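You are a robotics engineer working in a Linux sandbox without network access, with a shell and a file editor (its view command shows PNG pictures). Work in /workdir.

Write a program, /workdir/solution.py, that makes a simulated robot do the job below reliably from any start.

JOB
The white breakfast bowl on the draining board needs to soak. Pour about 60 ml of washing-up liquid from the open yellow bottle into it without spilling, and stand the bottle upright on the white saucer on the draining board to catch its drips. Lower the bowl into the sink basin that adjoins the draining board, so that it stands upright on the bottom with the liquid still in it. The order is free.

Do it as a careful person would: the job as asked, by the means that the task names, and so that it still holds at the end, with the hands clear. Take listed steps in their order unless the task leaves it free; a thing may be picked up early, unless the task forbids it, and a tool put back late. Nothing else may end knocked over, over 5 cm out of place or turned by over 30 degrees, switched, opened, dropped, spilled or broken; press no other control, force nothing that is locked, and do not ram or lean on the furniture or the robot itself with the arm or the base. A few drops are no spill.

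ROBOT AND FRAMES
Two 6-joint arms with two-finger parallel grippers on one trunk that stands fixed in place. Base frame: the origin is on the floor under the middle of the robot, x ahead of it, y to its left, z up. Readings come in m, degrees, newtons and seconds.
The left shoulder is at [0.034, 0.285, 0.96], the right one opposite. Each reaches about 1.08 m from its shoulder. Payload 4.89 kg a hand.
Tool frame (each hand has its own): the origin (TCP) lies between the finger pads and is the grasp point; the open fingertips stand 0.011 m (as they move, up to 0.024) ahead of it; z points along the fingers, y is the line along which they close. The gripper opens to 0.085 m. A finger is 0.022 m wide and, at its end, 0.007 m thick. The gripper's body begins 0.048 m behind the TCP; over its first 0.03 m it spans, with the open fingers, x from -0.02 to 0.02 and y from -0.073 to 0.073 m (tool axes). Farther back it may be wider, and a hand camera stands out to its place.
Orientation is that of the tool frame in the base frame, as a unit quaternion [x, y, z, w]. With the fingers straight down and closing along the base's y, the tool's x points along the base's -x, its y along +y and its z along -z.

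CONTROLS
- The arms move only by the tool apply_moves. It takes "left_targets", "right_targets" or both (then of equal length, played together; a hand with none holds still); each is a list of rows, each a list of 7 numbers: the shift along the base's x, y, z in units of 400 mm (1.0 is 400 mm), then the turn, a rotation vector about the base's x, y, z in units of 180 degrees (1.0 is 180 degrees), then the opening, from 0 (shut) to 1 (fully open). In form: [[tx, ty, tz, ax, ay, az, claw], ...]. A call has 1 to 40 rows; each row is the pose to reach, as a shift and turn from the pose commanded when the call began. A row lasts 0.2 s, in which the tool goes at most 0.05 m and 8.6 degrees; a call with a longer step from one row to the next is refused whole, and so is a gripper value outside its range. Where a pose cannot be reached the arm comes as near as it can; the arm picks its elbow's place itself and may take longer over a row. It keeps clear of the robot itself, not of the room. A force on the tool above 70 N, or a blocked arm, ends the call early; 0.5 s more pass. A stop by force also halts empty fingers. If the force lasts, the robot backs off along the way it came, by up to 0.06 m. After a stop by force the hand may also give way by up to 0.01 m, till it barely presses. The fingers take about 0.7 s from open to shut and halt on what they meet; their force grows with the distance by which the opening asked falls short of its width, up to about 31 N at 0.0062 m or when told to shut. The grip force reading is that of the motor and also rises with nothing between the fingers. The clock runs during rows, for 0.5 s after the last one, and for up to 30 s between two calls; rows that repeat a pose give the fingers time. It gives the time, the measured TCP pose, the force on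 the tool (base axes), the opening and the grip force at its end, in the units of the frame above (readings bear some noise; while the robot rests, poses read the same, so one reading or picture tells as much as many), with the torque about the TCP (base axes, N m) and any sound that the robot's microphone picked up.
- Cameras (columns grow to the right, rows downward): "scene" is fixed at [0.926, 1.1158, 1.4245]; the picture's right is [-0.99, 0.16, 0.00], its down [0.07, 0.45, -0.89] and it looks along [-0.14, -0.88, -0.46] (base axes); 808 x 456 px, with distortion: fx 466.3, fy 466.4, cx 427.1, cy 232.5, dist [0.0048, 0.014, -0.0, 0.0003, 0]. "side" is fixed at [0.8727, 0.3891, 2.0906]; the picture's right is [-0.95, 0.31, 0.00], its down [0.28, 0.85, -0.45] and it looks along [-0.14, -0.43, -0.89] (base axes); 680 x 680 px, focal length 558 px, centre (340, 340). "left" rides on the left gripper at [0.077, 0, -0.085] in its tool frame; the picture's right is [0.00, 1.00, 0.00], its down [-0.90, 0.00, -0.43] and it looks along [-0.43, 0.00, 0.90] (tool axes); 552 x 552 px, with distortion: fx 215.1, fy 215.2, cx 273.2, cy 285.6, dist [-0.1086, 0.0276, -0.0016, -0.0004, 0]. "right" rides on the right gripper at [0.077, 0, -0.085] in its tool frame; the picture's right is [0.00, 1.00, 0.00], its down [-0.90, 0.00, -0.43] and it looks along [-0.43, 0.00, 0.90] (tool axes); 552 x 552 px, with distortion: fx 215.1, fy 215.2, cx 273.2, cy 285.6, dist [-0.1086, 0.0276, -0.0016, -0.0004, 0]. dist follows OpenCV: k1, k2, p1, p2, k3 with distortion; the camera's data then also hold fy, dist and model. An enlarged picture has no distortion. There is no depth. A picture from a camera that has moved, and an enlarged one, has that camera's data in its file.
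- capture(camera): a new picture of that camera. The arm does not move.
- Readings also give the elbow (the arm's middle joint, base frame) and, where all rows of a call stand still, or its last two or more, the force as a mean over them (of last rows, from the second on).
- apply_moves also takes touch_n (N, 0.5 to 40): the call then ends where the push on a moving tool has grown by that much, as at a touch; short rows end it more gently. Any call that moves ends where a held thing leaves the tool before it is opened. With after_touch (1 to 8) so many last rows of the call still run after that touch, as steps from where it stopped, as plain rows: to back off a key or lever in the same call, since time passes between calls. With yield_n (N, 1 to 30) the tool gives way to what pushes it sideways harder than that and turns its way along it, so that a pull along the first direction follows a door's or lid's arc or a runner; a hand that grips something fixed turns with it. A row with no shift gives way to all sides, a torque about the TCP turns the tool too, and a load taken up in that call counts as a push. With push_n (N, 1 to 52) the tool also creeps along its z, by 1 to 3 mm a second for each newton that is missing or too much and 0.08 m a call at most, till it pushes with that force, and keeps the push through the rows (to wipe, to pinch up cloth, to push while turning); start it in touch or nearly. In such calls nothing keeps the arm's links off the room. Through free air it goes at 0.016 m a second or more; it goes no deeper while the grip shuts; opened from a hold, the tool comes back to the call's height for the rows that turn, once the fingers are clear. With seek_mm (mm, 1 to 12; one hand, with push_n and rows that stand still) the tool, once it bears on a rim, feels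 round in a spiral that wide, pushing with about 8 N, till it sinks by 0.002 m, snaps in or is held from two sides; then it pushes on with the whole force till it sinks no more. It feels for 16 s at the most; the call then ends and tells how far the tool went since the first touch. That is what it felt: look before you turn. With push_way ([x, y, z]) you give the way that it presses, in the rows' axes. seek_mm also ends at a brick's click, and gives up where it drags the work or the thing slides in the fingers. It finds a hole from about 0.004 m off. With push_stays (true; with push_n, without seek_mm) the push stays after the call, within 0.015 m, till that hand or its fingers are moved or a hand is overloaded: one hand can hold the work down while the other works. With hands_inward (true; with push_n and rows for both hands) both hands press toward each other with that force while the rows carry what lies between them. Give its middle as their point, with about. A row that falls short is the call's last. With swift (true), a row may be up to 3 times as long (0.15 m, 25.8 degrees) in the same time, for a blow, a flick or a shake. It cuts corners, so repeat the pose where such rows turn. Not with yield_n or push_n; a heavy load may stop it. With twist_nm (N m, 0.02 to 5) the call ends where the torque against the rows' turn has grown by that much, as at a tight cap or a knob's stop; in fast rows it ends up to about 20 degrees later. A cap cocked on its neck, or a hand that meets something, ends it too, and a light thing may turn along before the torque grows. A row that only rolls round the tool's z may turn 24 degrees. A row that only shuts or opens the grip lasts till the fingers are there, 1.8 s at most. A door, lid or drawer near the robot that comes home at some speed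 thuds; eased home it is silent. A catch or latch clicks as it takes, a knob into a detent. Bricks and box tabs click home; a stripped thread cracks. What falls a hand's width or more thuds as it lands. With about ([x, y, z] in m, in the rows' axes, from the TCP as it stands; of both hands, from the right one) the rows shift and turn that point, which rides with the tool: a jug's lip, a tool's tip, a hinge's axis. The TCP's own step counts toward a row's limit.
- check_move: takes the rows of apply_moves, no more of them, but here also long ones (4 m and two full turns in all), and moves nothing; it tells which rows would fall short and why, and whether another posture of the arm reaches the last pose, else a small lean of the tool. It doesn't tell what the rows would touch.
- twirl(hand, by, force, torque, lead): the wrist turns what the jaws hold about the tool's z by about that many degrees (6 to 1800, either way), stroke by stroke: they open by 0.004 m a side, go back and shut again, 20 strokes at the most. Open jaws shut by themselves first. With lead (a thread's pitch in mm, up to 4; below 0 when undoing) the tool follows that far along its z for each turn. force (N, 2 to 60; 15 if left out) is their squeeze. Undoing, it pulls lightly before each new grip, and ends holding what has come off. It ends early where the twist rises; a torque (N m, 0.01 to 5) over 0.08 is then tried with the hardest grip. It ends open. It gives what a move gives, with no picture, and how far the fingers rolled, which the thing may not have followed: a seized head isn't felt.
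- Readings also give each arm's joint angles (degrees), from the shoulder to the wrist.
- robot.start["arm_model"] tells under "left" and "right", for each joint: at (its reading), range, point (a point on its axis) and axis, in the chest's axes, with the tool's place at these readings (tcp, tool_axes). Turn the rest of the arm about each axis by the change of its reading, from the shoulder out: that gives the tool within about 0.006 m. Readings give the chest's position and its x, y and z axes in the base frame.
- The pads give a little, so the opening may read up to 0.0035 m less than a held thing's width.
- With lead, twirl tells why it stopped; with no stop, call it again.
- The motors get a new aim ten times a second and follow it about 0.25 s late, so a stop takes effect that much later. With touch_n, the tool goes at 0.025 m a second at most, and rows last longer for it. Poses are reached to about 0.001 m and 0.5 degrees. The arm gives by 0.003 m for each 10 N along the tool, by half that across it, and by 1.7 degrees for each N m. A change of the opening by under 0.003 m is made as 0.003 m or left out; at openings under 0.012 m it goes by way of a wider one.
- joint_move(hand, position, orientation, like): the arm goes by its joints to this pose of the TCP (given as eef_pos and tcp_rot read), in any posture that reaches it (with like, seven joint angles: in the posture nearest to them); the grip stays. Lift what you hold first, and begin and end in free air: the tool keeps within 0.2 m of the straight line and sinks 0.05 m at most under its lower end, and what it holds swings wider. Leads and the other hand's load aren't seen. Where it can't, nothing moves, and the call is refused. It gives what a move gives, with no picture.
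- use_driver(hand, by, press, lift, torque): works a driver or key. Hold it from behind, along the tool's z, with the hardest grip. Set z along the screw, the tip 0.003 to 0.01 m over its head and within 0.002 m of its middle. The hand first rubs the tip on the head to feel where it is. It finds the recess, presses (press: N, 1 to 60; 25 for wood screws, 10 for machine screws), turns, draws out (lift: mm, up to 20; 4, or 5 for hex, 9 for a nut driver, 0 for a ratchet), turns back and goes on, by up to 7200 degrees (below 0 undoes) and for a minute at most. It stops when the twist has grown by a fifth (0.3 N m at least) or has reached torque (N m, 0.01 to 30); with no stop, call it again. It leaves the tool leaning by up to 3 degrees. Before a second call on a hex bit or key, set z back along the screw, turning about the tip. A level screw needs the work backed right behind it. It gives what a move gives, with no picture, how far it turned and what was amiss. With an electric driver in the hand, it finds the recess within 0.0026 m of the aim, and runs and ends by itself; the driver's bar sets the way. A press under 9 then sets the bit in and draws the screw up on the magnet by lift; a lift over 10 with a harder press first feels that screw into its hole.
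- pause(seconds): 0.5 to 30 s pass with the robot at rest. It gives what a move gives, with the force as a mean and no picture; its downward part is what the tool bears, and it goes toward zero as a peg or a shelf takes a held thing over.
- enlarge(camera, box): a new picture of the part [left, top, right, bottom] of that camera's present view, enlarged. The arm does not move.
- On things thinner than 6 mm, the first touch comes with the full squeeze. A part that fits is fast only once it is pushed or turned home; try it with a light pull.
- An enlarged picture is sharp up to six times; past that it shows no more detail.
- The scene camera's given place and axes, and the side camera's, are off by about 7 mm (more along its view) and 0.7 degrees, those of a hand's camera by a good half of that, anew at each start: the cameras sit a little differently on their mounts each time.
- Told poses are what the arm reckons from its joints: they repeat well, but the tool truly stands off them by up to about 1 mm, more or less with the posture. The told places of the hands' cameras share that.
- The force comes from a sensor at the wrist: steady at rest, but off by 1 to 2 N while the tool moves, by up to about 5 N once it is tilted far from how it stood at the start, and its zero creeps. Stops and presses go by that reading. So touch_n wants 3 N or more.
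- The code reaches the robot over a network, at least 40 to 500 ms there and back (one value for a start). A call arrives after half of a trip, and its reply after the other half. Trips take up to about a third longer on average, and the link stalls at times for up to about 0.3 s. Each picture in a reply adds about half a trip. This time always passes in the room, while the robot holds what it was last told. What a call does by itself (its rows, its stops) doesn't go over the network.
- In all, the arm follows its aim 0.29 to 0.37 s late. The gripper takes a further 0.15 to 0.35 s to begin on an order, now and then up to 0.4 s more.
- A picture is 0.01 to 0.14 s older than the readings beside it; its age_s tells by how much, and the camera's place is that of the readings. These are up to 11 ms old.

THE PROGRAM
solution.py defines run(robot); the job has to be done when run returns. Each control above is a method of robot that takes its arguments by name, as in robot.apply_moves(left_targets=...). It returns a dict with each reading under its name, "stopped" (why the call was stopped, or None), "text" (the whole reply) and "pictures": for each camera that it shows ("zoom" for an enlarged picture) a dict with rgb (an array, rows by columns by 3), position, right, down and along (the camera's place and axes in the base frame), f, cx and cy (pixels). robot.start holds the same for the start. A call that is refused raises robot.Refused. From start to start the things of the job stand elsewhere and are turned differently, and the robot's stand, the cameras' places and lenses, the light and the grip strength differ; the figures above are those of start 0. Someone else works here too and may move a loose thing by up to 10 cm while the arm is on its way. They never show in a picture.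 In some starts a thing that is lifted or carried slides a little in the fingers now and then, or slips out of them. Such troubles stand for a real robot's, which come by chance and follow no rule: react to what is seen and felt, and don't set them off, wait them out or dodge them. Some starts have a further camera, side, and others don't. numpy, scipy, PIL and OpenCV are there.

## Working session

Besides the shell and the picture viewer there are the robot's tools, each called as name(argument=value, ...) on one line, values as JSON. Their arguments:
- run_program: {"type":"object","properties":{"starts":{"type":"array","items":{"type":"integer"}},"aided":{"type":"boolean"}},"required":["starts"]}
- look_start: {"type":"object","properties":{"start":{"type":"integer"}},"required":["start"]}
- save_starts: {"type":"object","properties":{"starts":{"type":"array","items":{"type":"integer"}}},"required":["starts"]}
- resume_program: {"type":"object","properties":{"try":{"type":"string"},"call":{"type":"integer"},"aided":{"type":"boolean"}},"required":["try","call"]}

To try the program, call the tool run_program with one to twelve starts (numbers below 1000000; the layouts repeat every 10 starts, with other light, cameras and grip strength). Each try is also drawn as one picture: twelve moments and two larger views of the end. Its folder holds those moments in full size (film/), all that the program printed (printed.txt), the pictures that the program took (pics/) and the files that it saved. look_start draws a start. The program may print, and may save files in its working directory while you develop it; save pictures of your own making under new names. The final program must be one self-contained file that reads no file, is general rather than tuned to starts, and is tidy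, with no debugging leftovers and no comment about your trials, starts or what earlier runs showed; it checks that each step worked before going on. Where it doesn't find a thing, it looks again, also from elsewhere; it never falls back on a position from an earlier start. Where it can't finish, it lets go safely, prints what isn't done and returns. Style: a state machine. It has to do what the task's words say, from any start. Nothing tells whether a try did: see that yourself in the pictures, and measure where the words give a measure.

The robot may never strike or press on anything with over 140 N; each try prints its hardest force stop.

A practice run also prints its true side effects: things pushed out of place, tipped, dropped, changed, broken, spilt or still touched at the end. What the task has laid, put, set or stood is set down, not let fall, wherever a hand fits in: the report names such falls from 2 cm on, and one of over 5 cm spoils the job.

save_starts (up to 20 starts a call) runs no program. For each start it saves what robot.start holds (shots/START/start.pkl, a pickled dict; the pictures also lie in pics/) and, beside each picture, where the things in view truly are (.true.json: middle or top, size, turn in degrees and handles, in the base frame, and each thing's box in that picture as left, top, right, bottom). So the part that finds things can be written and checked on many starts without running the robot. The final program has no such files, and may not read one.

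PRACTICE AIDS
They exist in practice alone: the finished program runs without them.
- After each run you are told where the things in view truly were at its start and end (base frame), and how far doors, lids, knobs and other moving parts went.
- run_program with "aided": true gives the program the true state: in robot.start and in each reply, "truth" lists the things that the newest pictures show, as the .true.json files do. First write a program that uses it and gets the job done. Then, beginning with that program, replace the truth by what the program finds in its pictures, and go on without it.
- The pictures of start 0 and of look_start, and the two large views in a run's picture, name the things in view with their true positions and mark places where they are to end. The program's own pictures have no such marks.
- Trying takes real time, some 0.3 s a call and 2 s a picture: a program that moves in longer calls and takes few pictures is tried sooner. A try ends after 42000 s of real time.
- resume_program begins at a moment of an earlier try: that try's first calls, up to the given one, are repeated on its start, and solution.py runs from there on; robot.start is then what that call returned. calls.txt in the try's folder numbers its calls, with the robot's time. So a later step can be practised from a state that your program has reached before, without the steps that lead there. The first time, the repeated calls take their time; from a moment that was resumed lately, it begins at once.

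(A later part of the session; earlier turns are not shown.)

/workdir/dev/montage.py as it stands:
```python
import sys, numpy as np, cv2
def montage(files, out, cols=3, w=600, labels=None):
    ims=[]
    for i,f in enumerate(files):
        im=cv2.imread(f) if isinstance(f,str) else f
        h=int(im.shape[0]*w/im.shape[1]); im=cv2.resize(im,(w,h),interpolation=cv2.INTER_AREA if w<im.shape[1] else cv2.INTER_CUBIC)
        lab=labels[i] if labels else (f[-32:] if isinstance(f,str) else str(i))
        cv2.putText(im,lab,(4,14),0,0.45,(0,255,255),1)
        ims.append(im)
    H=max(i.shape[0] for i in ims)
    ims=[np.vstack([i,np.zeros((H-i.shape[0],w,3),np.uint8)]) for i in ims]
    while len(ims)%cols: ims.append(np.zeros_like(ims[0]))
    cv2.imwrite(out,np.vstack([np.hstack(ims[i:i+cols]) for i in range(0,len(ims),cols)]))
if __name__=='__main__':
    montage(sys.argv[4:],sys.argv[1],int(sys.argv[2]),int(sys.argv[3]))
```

View /workdir/view/scene_a.png

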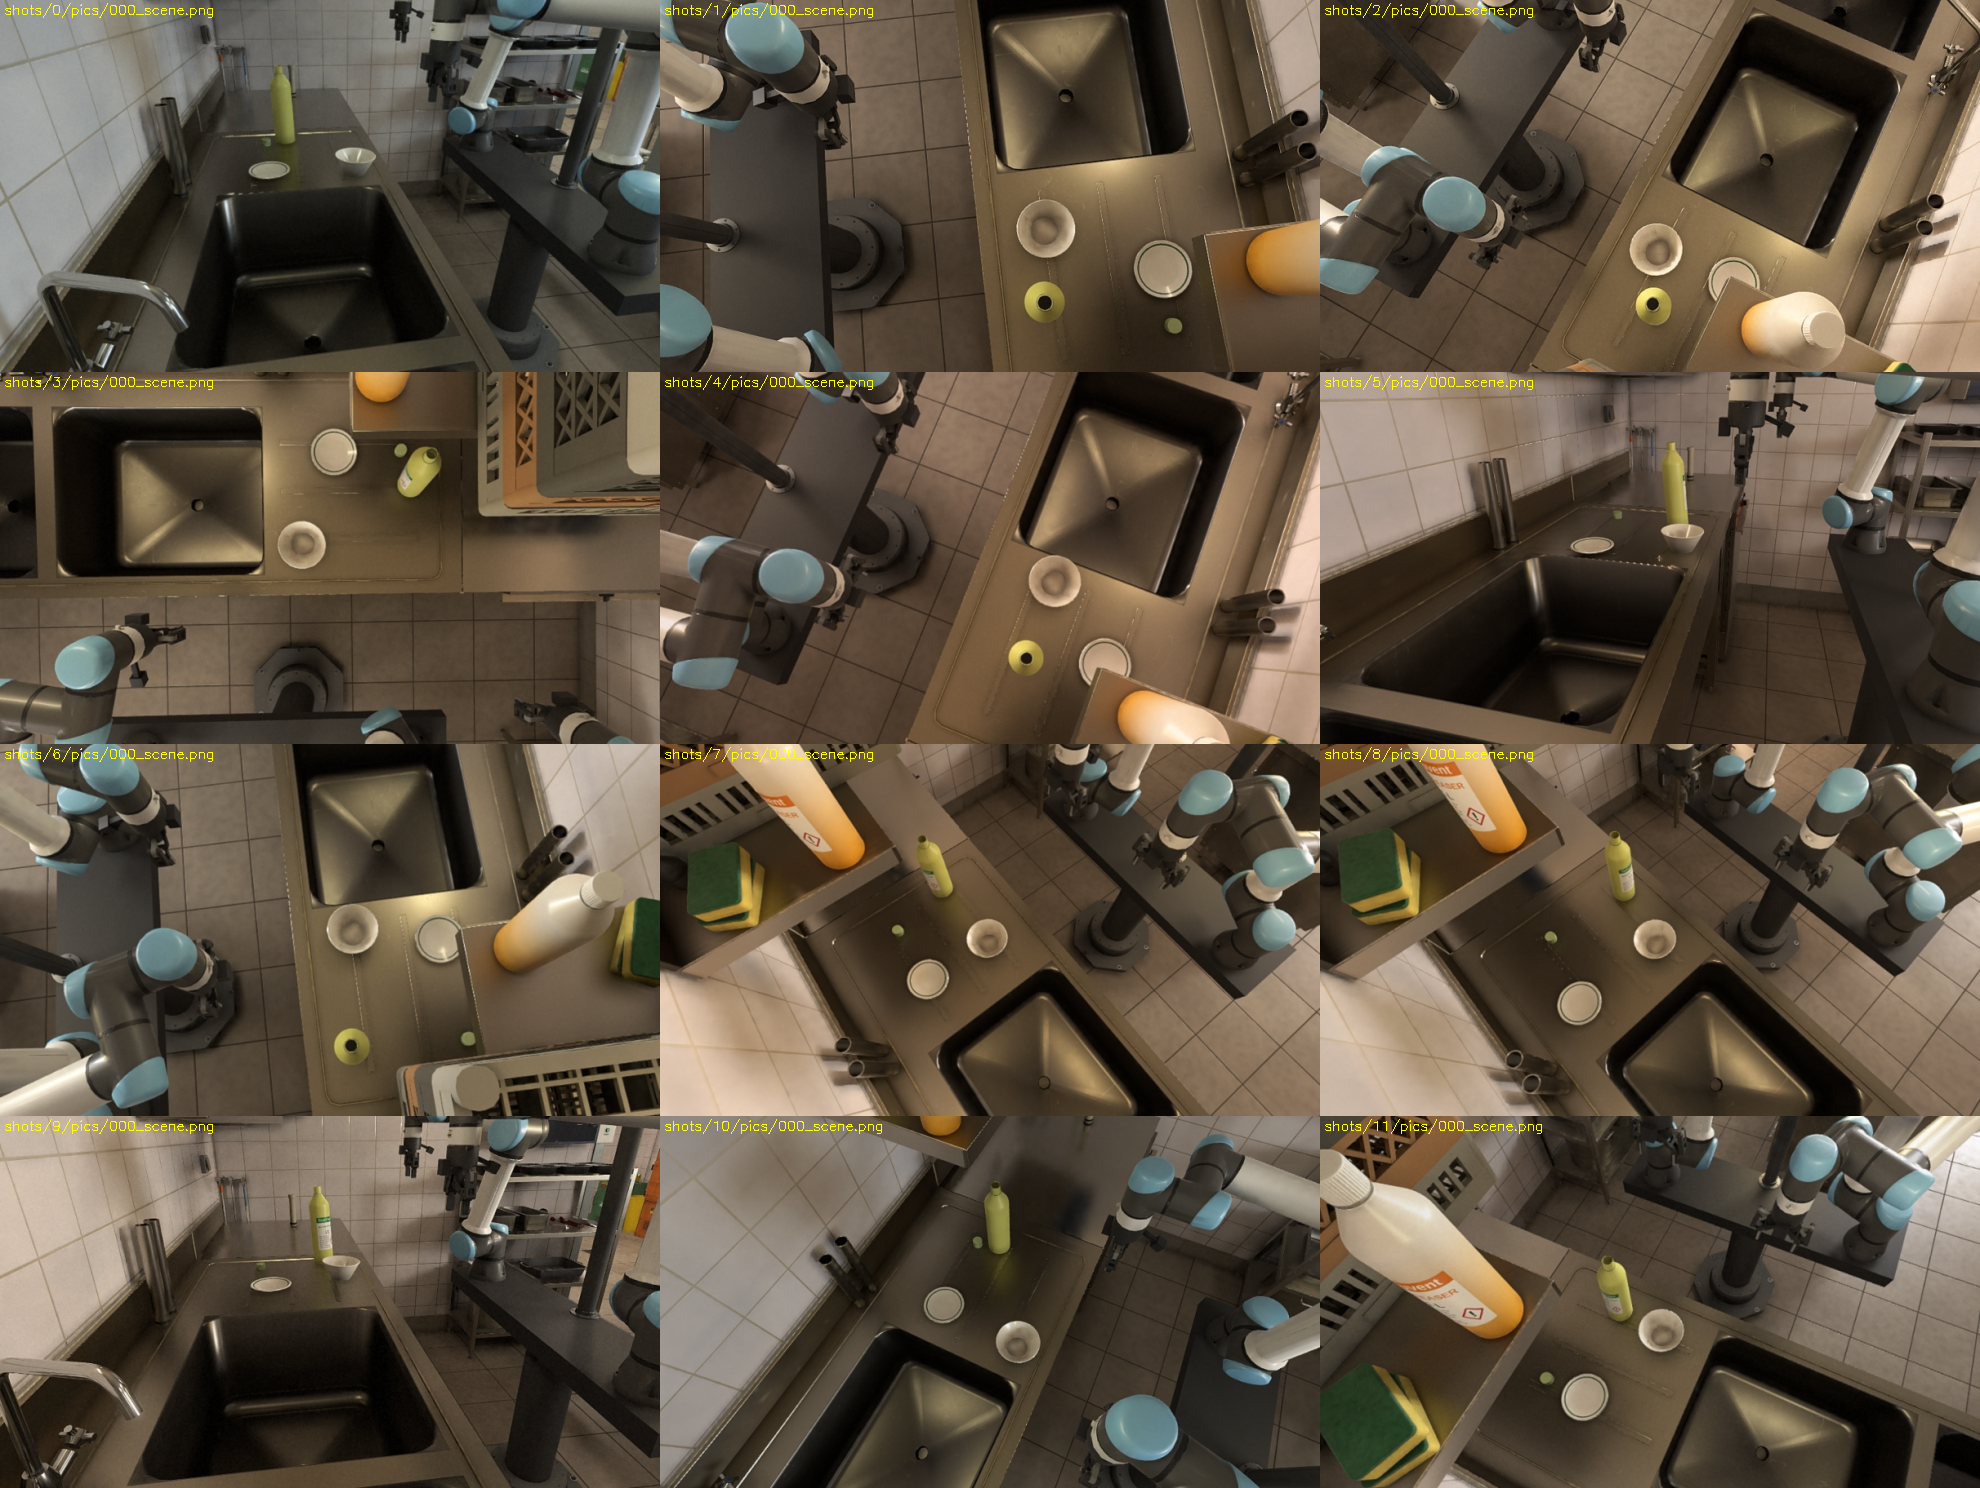

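View /workdir/view/side_a.png

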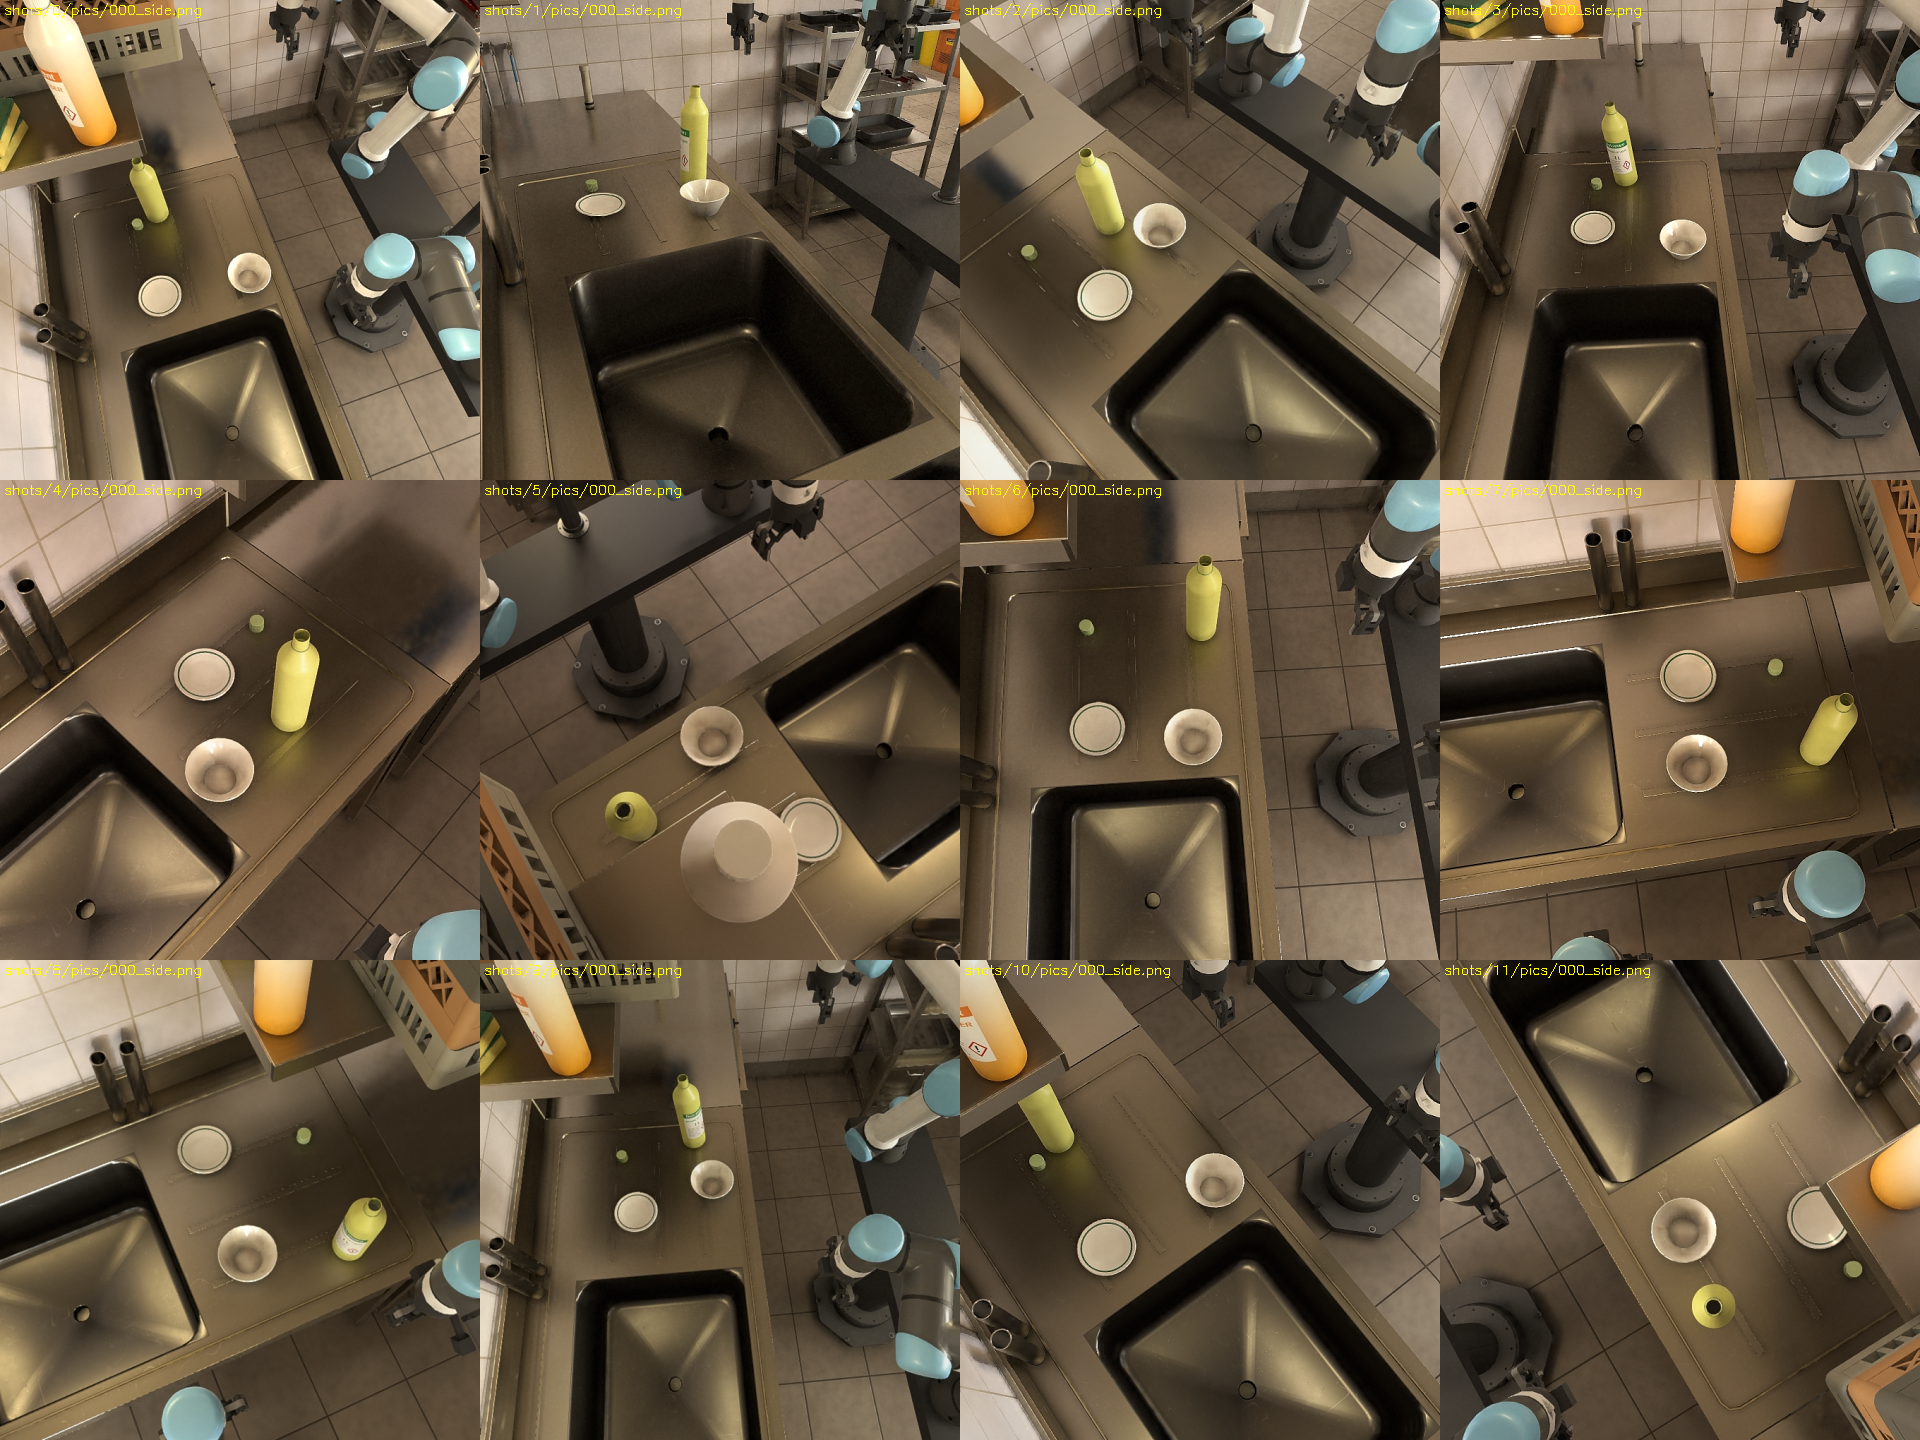

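```bash
cd /workdir && python3 dev/montage.py view/left_a.png 4 480 shots/{1,2,3,4}/pics/000_left.png shots/{1,2,3,4}/pics/000_right.png
python3 - <<'E'
import json,pickle,numpy as np
np.set_printoptions(precision=4, suppress=True, linewidth=200)
from scipy.spatial.transform import Rotation as Rot
for i in range(20):
    s=pickle.load(open(f'/workdir/shots/{i}/start.pkl','rb'))
    p=s['pictures']['left']; R=Rot.from_quat(s['left_tcp_rot']).as_matrix()
    print(i,p['rgb'].shape,p['f'],p['cx'],p['cy'],p.get('dist'),p.get('model'),R.T@(p['position']-s['left_eef_pos']),R.T@p['along'], '| scene',s['pictures']['scene']['rgb'].shape,s['pictures']['scene']['f'],s['pictures']['scene'].get('model'), s['chest position'])
E
```

```text
0 (552, 552, 3) 215.1 273.2 285.6 [-0.1086  0.0276 -0.0016 -0.0004  0.    ] radial [ 0.0772 -0.0006 -0.085 ] [-0.4295 -0.0002  0.903 ] | scene (456, 808, 3) 466.3 radial [0.0, -0.0002, 0.96]
1 (552, 552, 3) 215.1 273.2 285.6 [-0.1086  0.0276 -0.0016 -0.0004  0.    ] radial [ 0.0765  0.0003 -0.0837] [-0.4293  0.      0.9031] | scene (456, 808, 3) 633.1 radial [-0.0, -0.0001, 0.96]
2 (552, 552, 3) 215.1 273.2 285.6 [-0.1086  0.0276 -0.0016 -0.0004  0.    ] radial [ 0.0771 -0.0007 -0.0848] [-0.4315  0.001   0.9021] | scene (456, 808, 3) 633.1 radial [0.0, 0.0001, 0.96]
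3 (552, 552, 3) 215.1 273.2 285.6 [-0.1086  0.0276 -0.0016 -0.0004  0.    ] radial [ 0.0764 -0.0001 -0.0852] [-0.4301 -0.0006  0.9027] | scene (456, 808, 3) 511.5 radial [-0.0001, -0.0001, 0.96]
4 (552, 552, 3) 215.1 273.2 285.6 [-0.1086  0.0276 -0.0016 -0.0004  0.    ] radial [ 0.0771 -0.0006 -0.085 ] [-0.4299 -0.0003  0.9029] | scene (456, 808, 3) 633.1 radial [0.0, 0.0, 0.96]
5 (552, 552, 3) 215.1 273.2 285.6 [-0.1086  0.0276 -0.0016 -0.0004  0.    ] radial [ 0.0767  0.0006 -0.085 ] [-0.4284 -0.0001  0.9036] | scene (456, 808, 3) 488.9 radial [-0.0, 0.0001, 0.9601]
6 (552, 552, 3) 215.1 273.2 285.6 [-0.1086  0.0276 -0.0016 -0.0004  0.    ] radial [ 0.0769  0.0002 -0.085 ] [-0.4307  0.      0.9025] | scene (456, 808, 3) 633.1 radial [-0.0002, -0.0001, 0.9598]
7 (552, 552, 3) 215.1 273.2 285.6 [-0.1086  0.0276 -0.0016 -0.0004  0.    ] radial [ 0.0776 -0.0004 -0.085 ] [-0.4297  0.0005  0.903 ] | scene (456, 808, 3) 418.4 radial [0.0, -0.0, 0.9601]
8 (552, 552, 3) 215.1 273.2 285.6 [-0.1086  0.0276 -0.0016 -0.0004  0.    ] radial [ 0.0771 -0.0005 -0.0848] [-0.4299 -0.0023  0.9029] | scene (456, 808, 3) 426.1 radial [-0.0001, 0.0001, 0.9601]
9 (552, 552, 3) 215.1 273.2 285.6 [-0.1086  0.0276 -0.0016 -0.0004  0.    ] radial [ 0.077  -0.0007 -0.0852] [-0.429  -0.0004  0.9033] | scene (456, 808, 3) 488.6 radial [0.0002, -0.0002, 0.9599]
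10 (552, 552, 3) 215.1 273.2 285.6 [-0.1086  0.0276 -0.0016 -0.0004  0.    ] radial [ 0.0771  0.0003 -0.0849] [-0.4292 -0.0011  0.9031] | scene (456, 808, 3) 444.2 radial [-0.0, 0.0, 0.9599]
11 (552, 552, 3) 215.1 273.2 285.6 [-0.1086  0.0276 -0.0016 -0.0004  0.    ] radial [ 0.0771 -0.0003 -0.085 ] [-0.43   -0.0002  0.9029] | scene (456, 808, 3) 442.1 radial [-0.0001, 0.0, 0.96]
12 (552, 552, 3) 215.1 273.2 285.6 [-0.1086  0.0276 -0.0016 -0.0004  0.    ] radial [ 0.0767  0.0007 -0.0852] [-0.4315 -0.0025  0.902 ] | scene (456, 808, 3) 491.9 radial [0.0, 0.0, 0.96]
13 (552, 552, 3) 215.1 273.2 285.6 [-0.1086  0.0276 -0.0016 -0.0004  0.    ] radial [ 0.0766  0.0006 -0.085 ] [-0.4315 -0.0015  0.9021] | scene (456, 808, 3) 417.5 radial [0.0, -0.0002, 0.96]
14 (552, 552, 3) 215.1 273.2 285.6 [-0.1086  0.0276 -0.0016 -0.0004  0.    ] radial [ 0.0793  0.     -0.084 ] [-0.4304 -0.0013  0.9026] | scene (456, 808, 3) 493.9 radial [0.0001, -0.0, 0.9601]
15 (552, 552, 3) 215.1 273.2 285.6 [-0.1086  0.0276 -0.0016 -0.0004  0.    ] radial [ 0.0769 -0.0002 -0.0851] [-0.4322  0.0013  0.9018] | scene (456, 808, 3) 441.4 radial [0.0, 0.0002, 0.9601]
16 (552, 552, 3) 215.1 273.2 285.6 [-0.1086  0.0276 -0.0016 -0.0004  0.    ] radial [ 0.0774  0.0001 -0.0851] [-0.43   -0.0015  0.9029] | scene (456, 808, 3) 633.1 radial [-0.0, -0.0001, 0.96]
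17 (552, 552, 3) 215.1 273.2 285.6 [-0.1086  0.0276 -0.0016 -0.0004  0.    ] radial [ 0.0775 -0.0003 -0.085 ] [-0.4301  0.0002  0.9027] | scene (456, 808, 3) 508.5 radial [0.0, -0.0002, 0.9601]
18 (552, 552, 3) 215.1 273.2 285.6 [-0.1086  0.0276 -0.0016 -0.0004  0.    ] radial [ 0.0774 -0.0002 -0.0851] [-0.4302  0.0002  0.9027] | scene (456, 808, 3) 633.1 radial [-0.0001, -0.0001, 0.9598]
19 (552, 552, 3) 215.1 273.2 285.6 [-0.1086  0.0276 -0.0016 -0.0004  0.    ] radial [ 0.0771 -0.0003 -0.0849] [-0.4285  0.      0.9036] | scene (456, 808, 3) 480.6 radial [-0.0001, -0.0001, 0.96]
```

View /workdir/view/left_a.png

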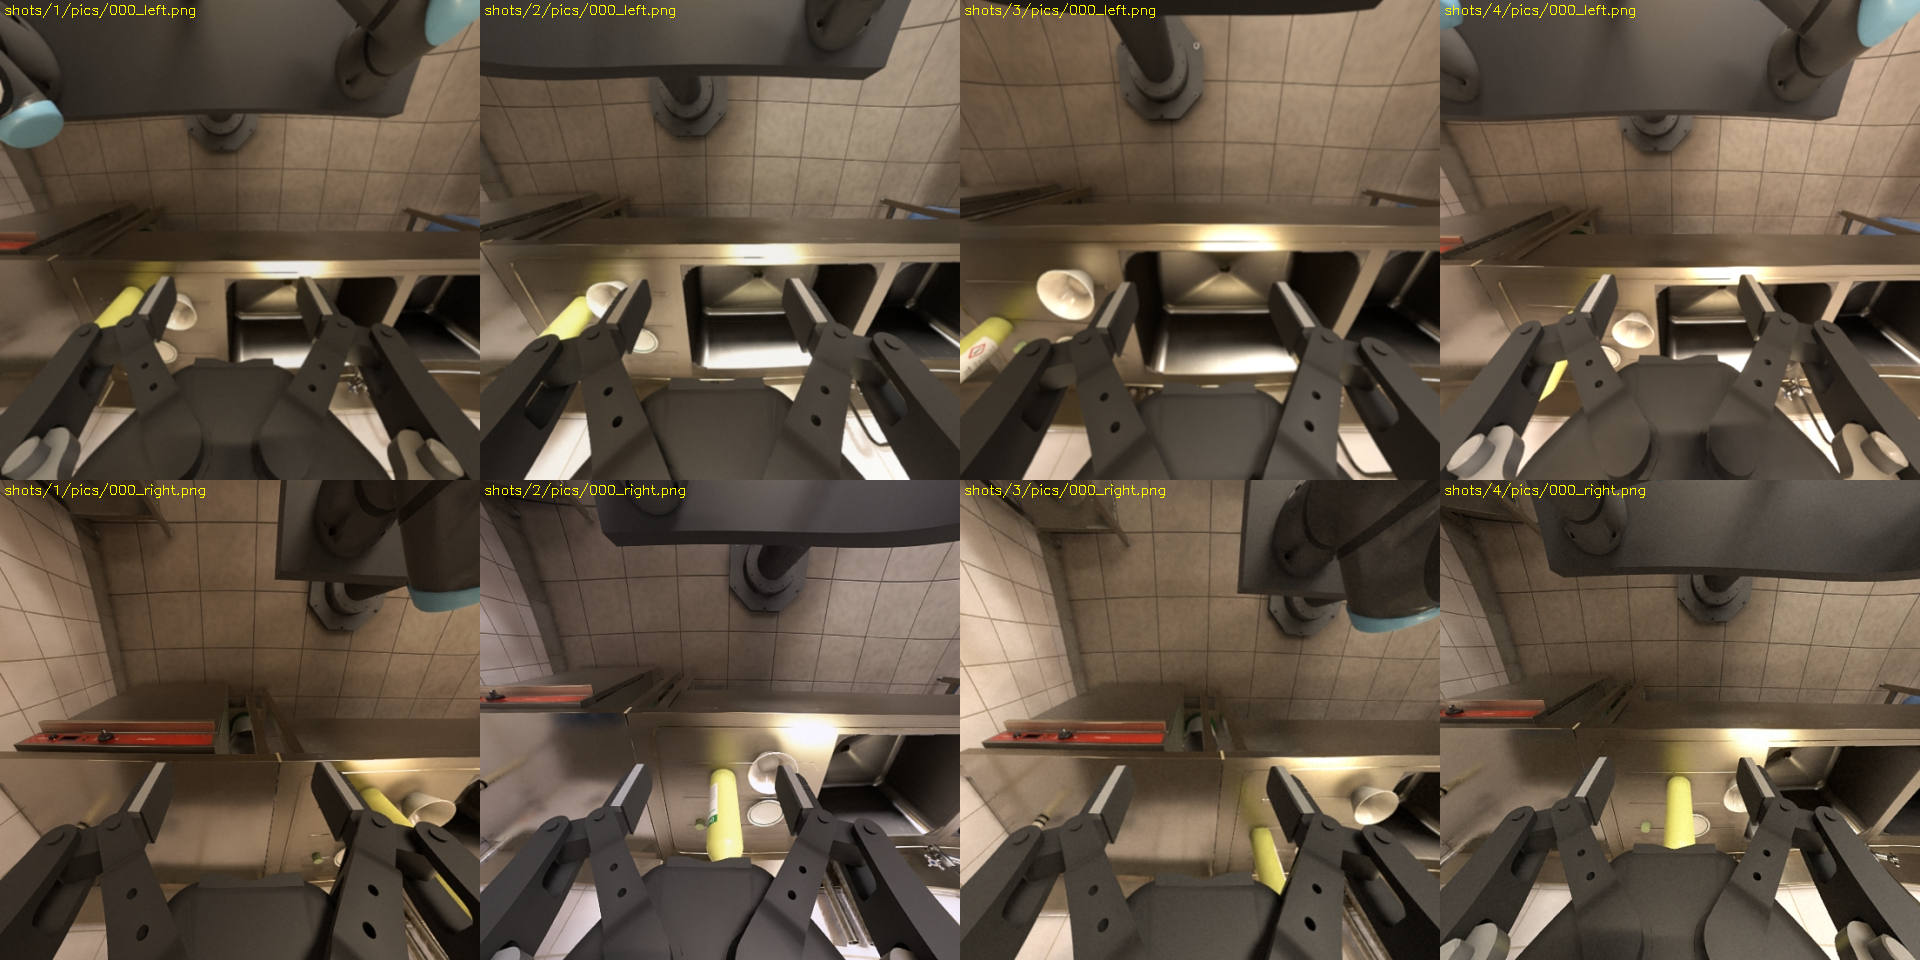

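```bash
cd /workdir && cat > dev/lib0.py <<'E'
import numpy as np, cv2, pickle, time
from scipy.spatial.transform import Rotation as Rot
np.set_printoptions(precision=4, suppress=True, linewidth=200)
UP=np.array([0,0,1.0])
def unit(v): v=np.asarray(v,float); return v/np.linalg.norm(v)
def rv(axis,deg): return Rot.from_rotvec(unit(axis)*np.radians(deg)).as_matrix()
def frame(z,x):
    z=unit(z); x=unit(np.asarray(x,float)-z*np.dot(x,z)); return np.column_stack([x,np.cross(z,x),z])
class Kin:
    def __init__(s,start,side):
        m=start['arm_model'][side]; C=np.array(start['chest axes']).T; c=np.array(start['chest position'])
        s.at=np.array(m['at']); s.rng=np.array(m['range']); s.pt=np.array(m['point'])@C.T+c; s.ax=np.array(m['axis'])@C.T
        s.tcp=C@m['tcp']+c; s.R=C@np.array(m['tool_axes']).T
        s.idx=[i for i in range(7) if s.rng[i,1]>s.rng[i,0]]
    def fk(s,q):
        R=np.eye(3); t=np.zeros(3); pts=[]; axs=[]
        for i in s.idx:
            pts.append(R@s.pt[i]+t); axs.append(R@unit(s.ax[i]))
            Ri=rv(s.ax[i],q[i]-s.at[i]); t=R@(s.pt[i]-Ri@s.pt[i])+t; R=R@Ri
        return R@s.tcp+t,R@s.R,np.array(pts),np.array(axs)
    def ik(s,p,R,q0,n=60):
        q=np.array(q0,float)
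        for _ in range(n):
            pp,RR,pts,axs=s.fk(q)
            e=np.r_[p-pp,0.3*Rot.from_matrix(R@RR.T).as_rotvec()]
            if np.linalg.norm(e)<1e-5: break
            J=np.vstack([np.cross(axs,pp-pts).T,0.3*axs.T])
            d=np.degrees(J.T@np.linalg.solve(J@J.T+1e-4*np.eye(6),e))
            d*=min(1,15/np.abs(d).max())
            q[s.idx]+=d; q=np.clip(q,s.rng[:,0],s.rng[:,1])
        return q,np.linalg.norm(e)
class Bot:
    def __init__(s,robot):
        s.r=robot; s.last=robot.start; s.cmd={}; s.claw={}; s.log=[]; s.truth=robot.start.get('truth')
        for h in('left','right'):
            s.cmd[h]=s.meas(h); s.claw[h]=min(1,s.last[h+'_opening']/0.085)
    def meas(s,h): return np.array(s.last[h+'_eef_pos']),Rot.from_quat(s.last[h+'_tcp_rot']).as_matrix()
    def got(s,r,tag=''):
        if 'left_eef_pos' in r: s.last=r
        if r.get('truth'): s.truth=r['truth']
        s.log.append((tag,r)); 
        if r.get('stopped'): print('STOP',tag,r['stopped'])
        return r
    def path(s,h,poses,claw=None,**kw):
        if claw is not None: s.claw[h]=claw
        r=None
        for i in range(0,len(poses),40):
            p0,R0=s.cmd[h]; ch=poses[i:i+40]
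            rows=[[*((p-p0)/0.4),*(Rot.from_matrix(R@R0.T).as_rotvec()/np.pi),s.claw[h]] for p,R in ch]
            r=s.got(s.r.apply_moves(**{h+'_targets':[[float(x) for x in row] for row in rows]},**kw),'move')
            if r['stopped']: s.cmd[h]=s.meas(h); return r
            s.cmd[h]=ch[-1]
        return r
    def line(s,a,b,v=0.04,w=7):
        (p0,R0),(p,R)=a,b; d=Rot.from_matrix(R@R0.T).as_rotvec()
        n=int(max(1,np.ceil(np.linalg.norm(p-p0)/v),np.ceil(np.degrees(np.linalg.norm(d))/w)))
        return [(p0+(p-p0)*k/n,Rot.from_rotvec(d*k/n).as_matrix()@R0) for k in range(1,n+1)]
    def move(s,h,p=None,R=None,v=0.04,w=7,claw=None,**kw):
        p=s.cmd[h][0] if p is None else np.array(p,float); R=s.cmd[h][1] if R is None else R
        return s.path(h,s.line(s.cmd[h],(p,R),v,w),claw,**kw)
    def jmove(s,h,p,R,like=None):
        kw={} if like is None else {'like':[float(x) for x in like]}
        r=s.got(s.r.joint_move(hand=h,position=[float(x) for x in p],orientation=[float(x) for x in Rot.from_matrix(R).as_quat()],**kw),'jmove')
        s.cmd[h]=(np.array(p,float),R); return r
    def cap(s,c,tag=''): return s.got(s.r.capture(camera=c),'cap '+c+' '+tag)
    def pause(s,t): return s.got(s.r.pause(seconds=t),'pause')
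    def thing(s,n):
        return [t for t in s.truth if n in t['name']][0]
    def dump(s,f='log.pkl'): pickle.dump(s.log,open(f,'wb'))
E
cat > dev/t_kin.py <<'E'
exec(open('dev/lib0.py').read())
s=pickle.load(open('shots/0/start.pkl','rb'))
K=Kin(s,'right')
print(K.fk(K.at)[:2])
for pitch in (0,15,25):
  for p in ([0.55,-0.4,1.1],[0.7,-0.3,1.02],[0.93,-0.4,1.02],[1.064,-0.105,1.03],[0.96,0.036,1.03]):
    p=np.array(p); az=np.arctan2(p[1]+0.42,p[0]-0.06)
    for daz in (0,):
        a=az+np.radians(daz)
        z=np.array([np.cos(a)*np.cos(np.radians(pitch)),np.sin(a)*np.cos(np.radians(pitch)),-np.sin(np.radians(pitch))])
        R=frame(z,UP)
        for q0 in ([0,30,0,80,200,-90,0],[0,30,0,80,20,-90,0],[0,30,0,80,20,90,170],[0,30,0,80,200,90,170]):
            q,e=K.ik(p,R,q0,200)
            print(pitch,p,q0,q.round(0),round(e,4),'w1',K.fk(q)[2][3])
E
python3 dev/t_kin.py
```

```text
(array([ 0.391 , -0.6279,  1.2427]), array([[-1.    ,  0.0001, -0.    ],
       [ 0.0001,  1.    , -0.0001],
       [ 0.    , -0.0001, -1.    ]]))
0 [ 0.55 -0.4   1.1 ] [0, 30, 0, 80, 200, -90, 0] [-31. -31.   0. 111. 273. -57.   0.] 0.5063 w1 [ 0.2075 -0.4998  1.3909]
0 [ 0.55 -0.4   1.1 ] [0, 30, 0, 80, 20, -90, 0] [-30. -21.   0. 134.  24. -57.  -0.] 0.0 w1 [ 0.2441 -0.5197  1.2   ]
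0 [ 0.55 -0.4   1.1 ] [0, 30, 0, 80, 20, 90, 170] [-30.  13.   0. 150. 253.  57. 175.] 0.0262 w1 [ 0.2442 -0.5195  1.    ]
0 [ 0.55 -0.4   1.1 ] [0, 30, 0, 80, 200, 90, 170] [-30.  13.   0. 150. 253.  57. 175.] 0.0262 w1 [ 0.2442 -0.5195  1.    ]
0 [ 0.7  -0.3   1.02] [0, 30, 0, 80, 200, -90, 0] [ -9.  -6.   0.  96. 273. -71.  -0.] 0.59 w1 [ 0.4051 -0.4649  1.385 ]
0 [ 0.7  -0.3   1.02] [0, 30, 0, 80, 20, -90, 0] [ -8.  12.   0. 119.  41. -71.  -0.] 0.0 w1 [ 0.4434 -0.4703  1.12  ]
0 [ 0.7  -0.3   1.02] [0, 30, 0, 80, 20, 90, 170] [ -8.  39.   0. 123. 252.  71. 175.] 0.0262 w1 [ 0.4434 -0.4702  0.92  ]
0 [ 0.7  -0.3   1.02] [0, 30, 0, 80, 200, 90, 170] [ -8.  39.   0. 123. 252.  71. 175.] 0.0262 w1 [ 0.4434 -0.4702  0.92  ]
0 [ 0.93 -0.4   1.02] [0, 30, 0, 80, 200, -90, 0] [-11.  38.   0.  78.  26. -78.  -0.] 0.0 w1 [ 0.6638 -0.5304  1.12  ]
0 [ 0.93 -0.4   1.02] [0, 30, 0, 80, 20, -90, 0] [-11.  38.   0.  78.  26. -78.  -0.] 0.0 w1 [ 0.6638 -0.5304  1.12  ]
0 [ 0.93 -0.4   1.02] [0, 30, 0, 80, 20, 90, 170] [-11.  55.   0.  82. 227.  78. 175.] 0.0262 w1 [ 0.6639 -0.5302  0.92  ]
0 [ 0.93 -0.4   1.02] [0, 30, 0, 80, 200, 90, 170] [-11.  55.   0.  82. 227.  78. 175.] 0.0262 w1 [ 0.6639 -0.5302  0.92  ]
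0 [ 1.064 -0.105  1.03 ] [0, 30, 0, 80, 200, -90, 0] [  8.  77.   0.   2. -11. -80.   0.] 0.0061 w1 [ 0.8511 -0.3033  1.1265]
0 [ 1.064 -0.105  1.03 ] [0, 30, 0, 80, 20, -90, 0] [  8.  77.   0.   2. -11. -80.   0.] 0.0061 w1 [ 0.8511 -0.3033  1.1265]
0 [ 1.064 -0.105  1.03 ] [0, 30, 0, 80, 20, 90, 170] [  8.  81.   0.  24. 194.  80. 175.] 0.0262 w1 [ 0.8506 -0.3032  0.93  ]
0 [ 1.064 -0.105  1.03 ] [0, 30, 0, 80, 200, 90, 170] [  8.  81.   0.  24. 194.  80. 175.] 0.0262 w1 [ 0.8506 -0.3032  0.93  ]
0 [0.96  0.036 1.03 ] [0, 30, 0, 80, 200, -90, 0] [ 17.  59.   0.  37.   7. -80.  -0.] 0.0 w1 [ 0.7809 -0.1951  1.13  ]
0 [0.96  0.036 1.03 ] [0, 30, 0, 80, 20, -90, 0] [ 17.  59.   0.  37.   7. -80.  -0.] 0.0 w1 [ 0.7809 -0.1951  1.13  ]
0 [0.96  0.036 1.03 ] [0, 30, 0, 80, 20, 90, 170] [ 17.  71.   0.  45. 206.  80. 175.] 0.0262 w1 [ 0.7808 -0.1949  0.93  ]
0 [0.96  0.036 1.03 ] [0, 30, 0, 80, 200, 90, 170] [ 17.  71.   0.  45. 206.  80. 175.] 0.0262 w1 [ 0.7808 -0.1949  0.93  ]
15 [ 0.55 -0.4   1.1 ] [0, 30, 0, 80, 200, -90, 0] [-29. -21.   0. 105. 273. -60.  -9.] 0.4217 w1 [ 0.2713 -0.5306  1.3962]
15 [ 0.55 -0.4   1.1 ] [0, 30, 0, 80, 20, -90, 0] [-29. -18.   0. 123.  -2. -60.  -9.] 0.0 w1 [ 0.2808 -0.5352  1.258 ]
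15 [ 0.55 -0.4   1.1 ] [0, 30, 0, 80, 20, 90, 170] [-29.  -6.   0. 149. 216.  60. 171.] 0.0 w1 [ 0.2285 -0.5059  1.0673]
15 [ 0.55 -0.4   1.1 ] [0, 30, 0, 80, 200, 90, 170] [-29.  -6.   0. 149. 216.  60. 171.] 0.0 w1 [ 0.2285 -0.5059  1.0673]
15 [ 0.7  -0.3   1.02] [0, 30, 0, 80, 200, -90, 0] [ -8.   3.   0.  88. 273. -72.  -5.] 0.4972 w1 [ 0.4729 -0.472   1.3728]
15 [ 0.7  -0.3   1.02] [0, 30, 0, 80, 20, -90, 0] [ -8.  11.   0. 109.  14. -72.  -5.] 0.0 w1 [ 0.4793 -0.4728  1.1788]
15 [ 0.7  -0.3   1.02] [0, 30, 0, 80, 20, 90, 170] [ -8.  27.   0. 126. 228.  72. 175.] 0.0 w1 [ 0.4255 -0.465   0.9864]
15 [ 0.7  -0.3   1.02] [0, 30, 0, 80, 200, 90, 170] [ -8.  27.   0. 126. 228.  72. 175.] 0.0 w1 [ 0.4254 -0.465   0.9864]
15 [ 0.93 -0.4   1.02] [0, 30, 0, 80, 200, -90, 0] [-11.  40.   0.  66.   1. -78.  -3.] 0.0 w1 [ 0.6984 -0.5352  1.179 ]
15 [ 0.93 -0.4   1.02] [0, 30, 0, 80, 20, -90, 0] [-11.  40.   0.  66.   1. -78.  -3.] 0.0 w1 [ 0.6984 -0.5352  1.179 ]
15 [ 0.93 -0.4   1.02] [0, 30, 0, 80, 20, 90, 170] [-11.  46.   0.  86. 207.  78. 175.] 0.0095 w1 [ 0.6465 -0.5251  0.9862]
15 [ 0.93 -0.4   1.02] [0, 30, 0, 80, 200, 90, 170] [-11.  46.   0.  86. 207.  78. 175.] 0.0095 w1 [ 0.6465 -0.5251  0.9862]
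15 [ 1.064 -0.105  1.03 ] [0, 30, 0, 80, 200, -90, 0] [  8.  86.   0.   2. -46. -81.  -2.] 0.2722 w1 [ 0.8671 -0.3012  1.0006]
15 [ 1.064 -0.105  1.03 ] [0, 30, 0, 80, 20, -90, 0] [  8.  86.   0.   2. -46. -81.  -2.] 0.2722 w1 [ 0.8671 -0.3012  1.0006]
15 [ 1.064 -0.105  1.03 ] [0, 30, 0, 80, 20, 90, 170] [  8.  71.   0.  34. 180.  81. 175.] 0.0133 w1 [ 0.8327 -0.3043  0.9962]
15 [ 1.064 -0.105  1.03 ] [0, 30, 0, 80, 200, 90, 170] [  8.  71.   0.  34. 180.  81. 175.] 0.0133 w1 [ 0.8327 -0.3043  0.9962]
15 [0.96  0.036 1.03 ] [0, 30, 0, 80, 200, -90, 0] [ 17.  76.   0.   2. -34. -80.  -3.] 0.0761 w1 [ 0.8194 -0.1822  1.1442]
15 [0.96  0.036 1.03 ] [0, 30, 0, 80, 20, -90, 0] [ 17.  76.   0.   2. -34. -80.  -3.] 0.0761 w1 [ 0.8194 -0.1822  1.1442]
15 [0.96  0.036 1.03 ] [0, 30, 0, 80, 20, 90, 170] [ 17.  63.   0.  51. 188.  80. 175.] 0.0126 w1 [ 0.7633 -0.1988  0.9962]
15 [0.96  0.036 1.03 ] [0, 30, 0, 80, 200, 90, 170] [ 17.  63.   0.  51. 188.  80. 175.] 0.0126 w1 [ 0.7633 -0.1988  0.9962]
25 [ 0.55 -0.4   1.1 ] [0, 30, 0, 80, 200, -90, 0] [-27. -15.   0. 101. 273. -63. -14.] 0.3671 w1 [ 0.314  -0.5437  1.3972]
25 [ 0.55 -0.4   1.1 ] [0, 30, 0, 80, 20, -90, 0] [-27. -14.   0. 116. -16. -63. -14.] 0.0 w1 [ 0.3146 -0.5436  1.2904]
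25 [ 0.55 -0.4   1.1 ] [0, 30, 0, 80, 20, 90, 170] [-27. -15.   0. 146. 193.  63. 167.] 0.0 w1 [ 0.2307 -0.5002  1.1142]
25 [ 0.55 -0.4   1.1 ] [0, 30, 0, 80, 200, 90, 170] [-27. -15.   0. 146. 193.  63. 167.] 0.0 w1 [ 0.2307 -0.5002  1.1142]
25 [ 0.7  -0.3   1.02] [0, 30, 0, 80, 200, -90, 0] [ -7.   9.   0.  83. 273. -74.  -8.] 0.4342 w1 [ 0.5166 -0.4729  1.3619]
25 [ 0.7  -0.3   1.02] [0, 30, 0, 80, 20, -90, 0] [ -7.  13.   0. 101.  -2. -74.  -8.] 0.0 w1 [ 0.5116 -0.4722  1.212 ]
25 [ 0.7  -0.3   1.02] [0, 30, 0, 80, 20, 90, 170] [ -7.  20.   0. 126. 210.  74. 172.] 0.0 w1 [ 0.4243 -0.4606  1.0325]
25 [ 0.7  -0.3   1.02] [0, 30, 0, 80, 200, 90, 170] [ -7.  20.   0. 126. 210.  74. 172.] 0.0 w1 [ 0.4243 -0.4606  1.0325]
25 [ 0.93 -0.4   1.02] [0, 30, 0, 80, 200, -90, 0] [-11.  43.   0.  55. -17. -79.  -5.] 0.0 w1 [ 0.7297 -0.5379  1.2125]
25 [ 0.93 -0.4   1.02] [0, 30, 0, 80, 20, -90, 0] [-11.  43.   0.  55. -17. -79.  -5.] 0.0 w1 [ 0.7297 -0.5379  1.2125]
25 [ 0.93 -0.4   1.02] [0, 30, 0, 80, 20, 90, 170] [-11.  42.   0.  86. 193.  79. 175.] 0.0 w1 [ 0.6452 -0.522   1.032 ]
25 [ 0.93 -0.4   1.02] [0, 30, 0, 80, 200, 90, 170] [-11.  42.   0.  86. 193.  79. 175.] 0.0 w1 [ 0.6452 -0.522   1.032 ]
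25 [ 1.064 -0.105  1.03 ] [0, 30, 0, 80, 200, -90, 0] [  8.  89.   0.   2. -66. -81.  -4.] 0.4591 w1 [ 0.8679 -0.2999  0.9537]
25 [ 1.064 -0.105  1.03 ] [0, 30, 0, 80, 20, -90, 0] [  8.  89.   0.   2. -66. -81.  -4.] 0.4591 w1 [ 0.8679 -0.2999  0.9537]
25 [ 1.064 -0.105  1.03 ] [0, 30, 0, 80, 20, 90, 170] [  8.  68.   0.  33. 166.  82. 175.] 0.0056 w1 [ 0.8305 -0.3024  1.0419]
25 [ 1.064 -0.105  1.03 ] [0, 30, 0, 80, 200, 90, 170] [  8.  68.   0.  33. 166.  82. 175.] 0.0056 w1 [ 0.8305 -0.3024  1.0419]
25 [0.96  0.036 1.03 ] [0, 30, 0, 80, 200, -90, 0] [ 17.  83.   0.   2. -59. -81.  -4.] 0.3103 w1 [ 0.835  -0.1761  1.0435]
25 [0.96  0.036 1.03 ] [0, 30, 0, 80, 20, -90, 0] [ 17.  83.   0.   2. -59. -81.  -4.] 0.3103 w1 [ 0.835  -0.1761  1.0435]
25 [0.96  0.036 1.03 ] [0, 30, 0, 80, 20, 90, 170] [ 17.  60.   0.  50. 174.  81. 175.] 0.0044 w1 [ 0.7608 -0.1971  1.0419]
25 [0.96  0.036 1.03 ] [0, 30, 0, 80, 200, 90, 170] [ 17.  60.   0.  50. 174.  81. 175.] 0.0044 w1 [ 0.7608 -0.1971  1.0419]
```

```bash
cd /workdir && cat >> dev/lib0.py <<'E'
def pK(p): return np.array([[p['f'],0,p['cx']],[0,p.get('fy',p['f']),p['cy']],[0,0,1.0]]),np.array(p.get('dist',np.zeros(5)),float)
def pR(p): return np.array([p['right'],p['down'],p['along']],float)
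def project(p,X):
    K,d=pK(p); X=(np.atleast_2d(X)-p['position'])@pR(p).T
    return cv2.projectPoints(X,np.zeros(3),np.zeros(3),K,d)[0].reshape(-1,2)
def rays(p,uv):
    K,d=pK(p); n=cv2.undistortPointsIter(np.array(uv,float).reshape(-1,1,2),K,d,None,None,(3,50,1e-9)).reshape(-1,2)
    v=np.c_[n,np.ones(len(n))]@pR(p); return v/np.linalg.norm(v,axis=1)[:,None]
def triang(obs):
    A=np.zeros((3,3)); b=np.zeros(3)
    for p,uv,*off in obs:
        d=rays(p,[uv])[0]; M=np.eye(3)-np.outer(d,d); A+=M; b+=M@(p['position']-(off[0] if off else 0))
    return np.linalg.solve(A,b)
def onplane(p,uv,z):
    d=rays(p,uv); return p['position']+d*((z-p['position'][2])/d[:,2])[:,None]
E
cat > dev/t_shelf.py <<'E'
exec(open('dev/lib0.py').read())
S={i:pickle.load(open(f'shots/{i}/start.pkl','rb'))['pictures'] for i in range(20)}
k=808/660; m=680/480
# shelf top corner (front, toward the sink)
obs=[(S[0]['side'],(197,198)),(S[1]['scene'],((1207-660)*k,235*k)),(S[2]['scene'],((1728-1320)*k,278*k)),(S[7]['side'],((1737-1440)*m,(584-480)*m)),(S[8]['side'],(265*m,(1062-960)*m)),(S[7]['scene'],((895-660)*k,(848-744)*k))]
X=triang(obs); print(X,[project(p,X)[0]-uv for p,uv in obs])
# crate front corner
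off=np.array([0,-0.05,0])
obs=[(S[3]['scene'],(483*k,(515-372)*k),off),(S[0]['side'],(257,85)),(S[8]['side'],(435*m,(1088-960)*m))]
X=triang(obs); print(X)
# standpipes
obs=[(S[0]['side'],(62,474)),(S[0]['scene'],(197,128)),(S[7]['side'],((1594-1440)*m,(540-480)*m))]
print(triang(obs))
# faucet tip
print(onplane(S[0]['scene'],[(224,403)],1.1), onplane(S[0]['scene'],[(224,403)],1.0))
obs=[(S[0]['scene'],(224,403)),(S[9]['scene'],(135*k,(1415-1116)*k),off)]
print(triang(obs))
# basin corners
print(onplane(S[3]['scene'],[(262*k,(407-372)*k),(264*k,(575-372)*k),(55*k,(407-372)*k),(55*k,(575-372)*k),(200*k,(597-372)*k)],0.88))
E
python3 dev/t_shelf.py
```

```text
[ 0.8925 -0.187   1.4623] [array([4.2216, 4.3902]), array([-3.4544,  2.0469]), array([ 6.1716, -2.8238]), array([-4.7322, -1.4876]), array([5.962 , 6.2181]), array([-9.9205, -5.6654])]
[ 0.7595 -0.4091  1.4577]
[1.2509 0.033  1.1521]
[[1.0567 0.7918 1.1   ]] [[1.097 0.692 1.   ]]
[1.0751 0.7204 1.0361]
[[1.1511 0.005  0.88  ]
 [0.6508 0.0001 0.88  ]
 [1.1422 0.6044 0.88  ]
 [0.6517 0.6091 0.88  ]
 [0.5855 0.1896 0.88  ]]
```

```bash
cd /workdir && cat > dev/e1.py <<'E'
def run(robot):
    b=Bot(robot); print(robot.start.keys()); print(b.truth)
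    KR=Kin(robot.start,'right'); KL=Kin(robot.start,'left')
    try:
        for i in range(3):
            r=b.pause(2); print(r['time_s'],r['left_ft_force'],r['right_ft_force'],r['right_ft_torque'])
        print(r['text'])
        R=frame([1,0,0],UP); p=np.array([0.56,-0.42,1.2])
        q,e=KR.ik(p,R,[-30,-20,0,130,24,-57,0]); print(q,e)
        r=b.jmove('right',p,R,q); print(r['text'])
        bt=b.thing('bottle'); c=np.array(bt['centre']); bw=np.array(b.thing('breakfast')['centre'])
        az=unit([c[0]-0.06,c[1]+0.42,0]); R=frame(az,UP); g=np.array([c[0],c[1],1.02])
        r=b.move('right',g-0.2*az+0.05*UP,R); print(r['text'],r['pictures'].keys(),r.get('truth'))
        r=b.move('right',g-0.08*az,R); b.cap('right')
        r=b.move('right',g,R,v=0.015); print(r['right_ft_force']);b.cap('right')
        for i in range(2):
            r=b.pause(2); print('empty',r['time_s'],r['right_ft_force'],r['right_ft_torque'])
        r=b.move('right',claw=0); print(r['text'])
        r=b.move('right',g+0.06*UP,v=0.015); print(r['text'],r.get('truth'))
        for i in range(8):
            r=b.pause(2); print('held',r['time_s'],r['right_ft_force'],r['right_ft_torque'],r['right_opening'])
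        # left looks at the bowl
        zl=unit([0.1,-0.35,-1]); RL=frame(zl,[0,-1,0]); 
        r=b.move('left',bw+[-0.0,0.2,0.25],RL); print(r['text']); b.cap('left'); b.cap('scene');b.cap('side')
    finally:
        b.dump()
E
cat dev/lib0.py dev/e1.py > solution.py
```

```text
(no output)
```

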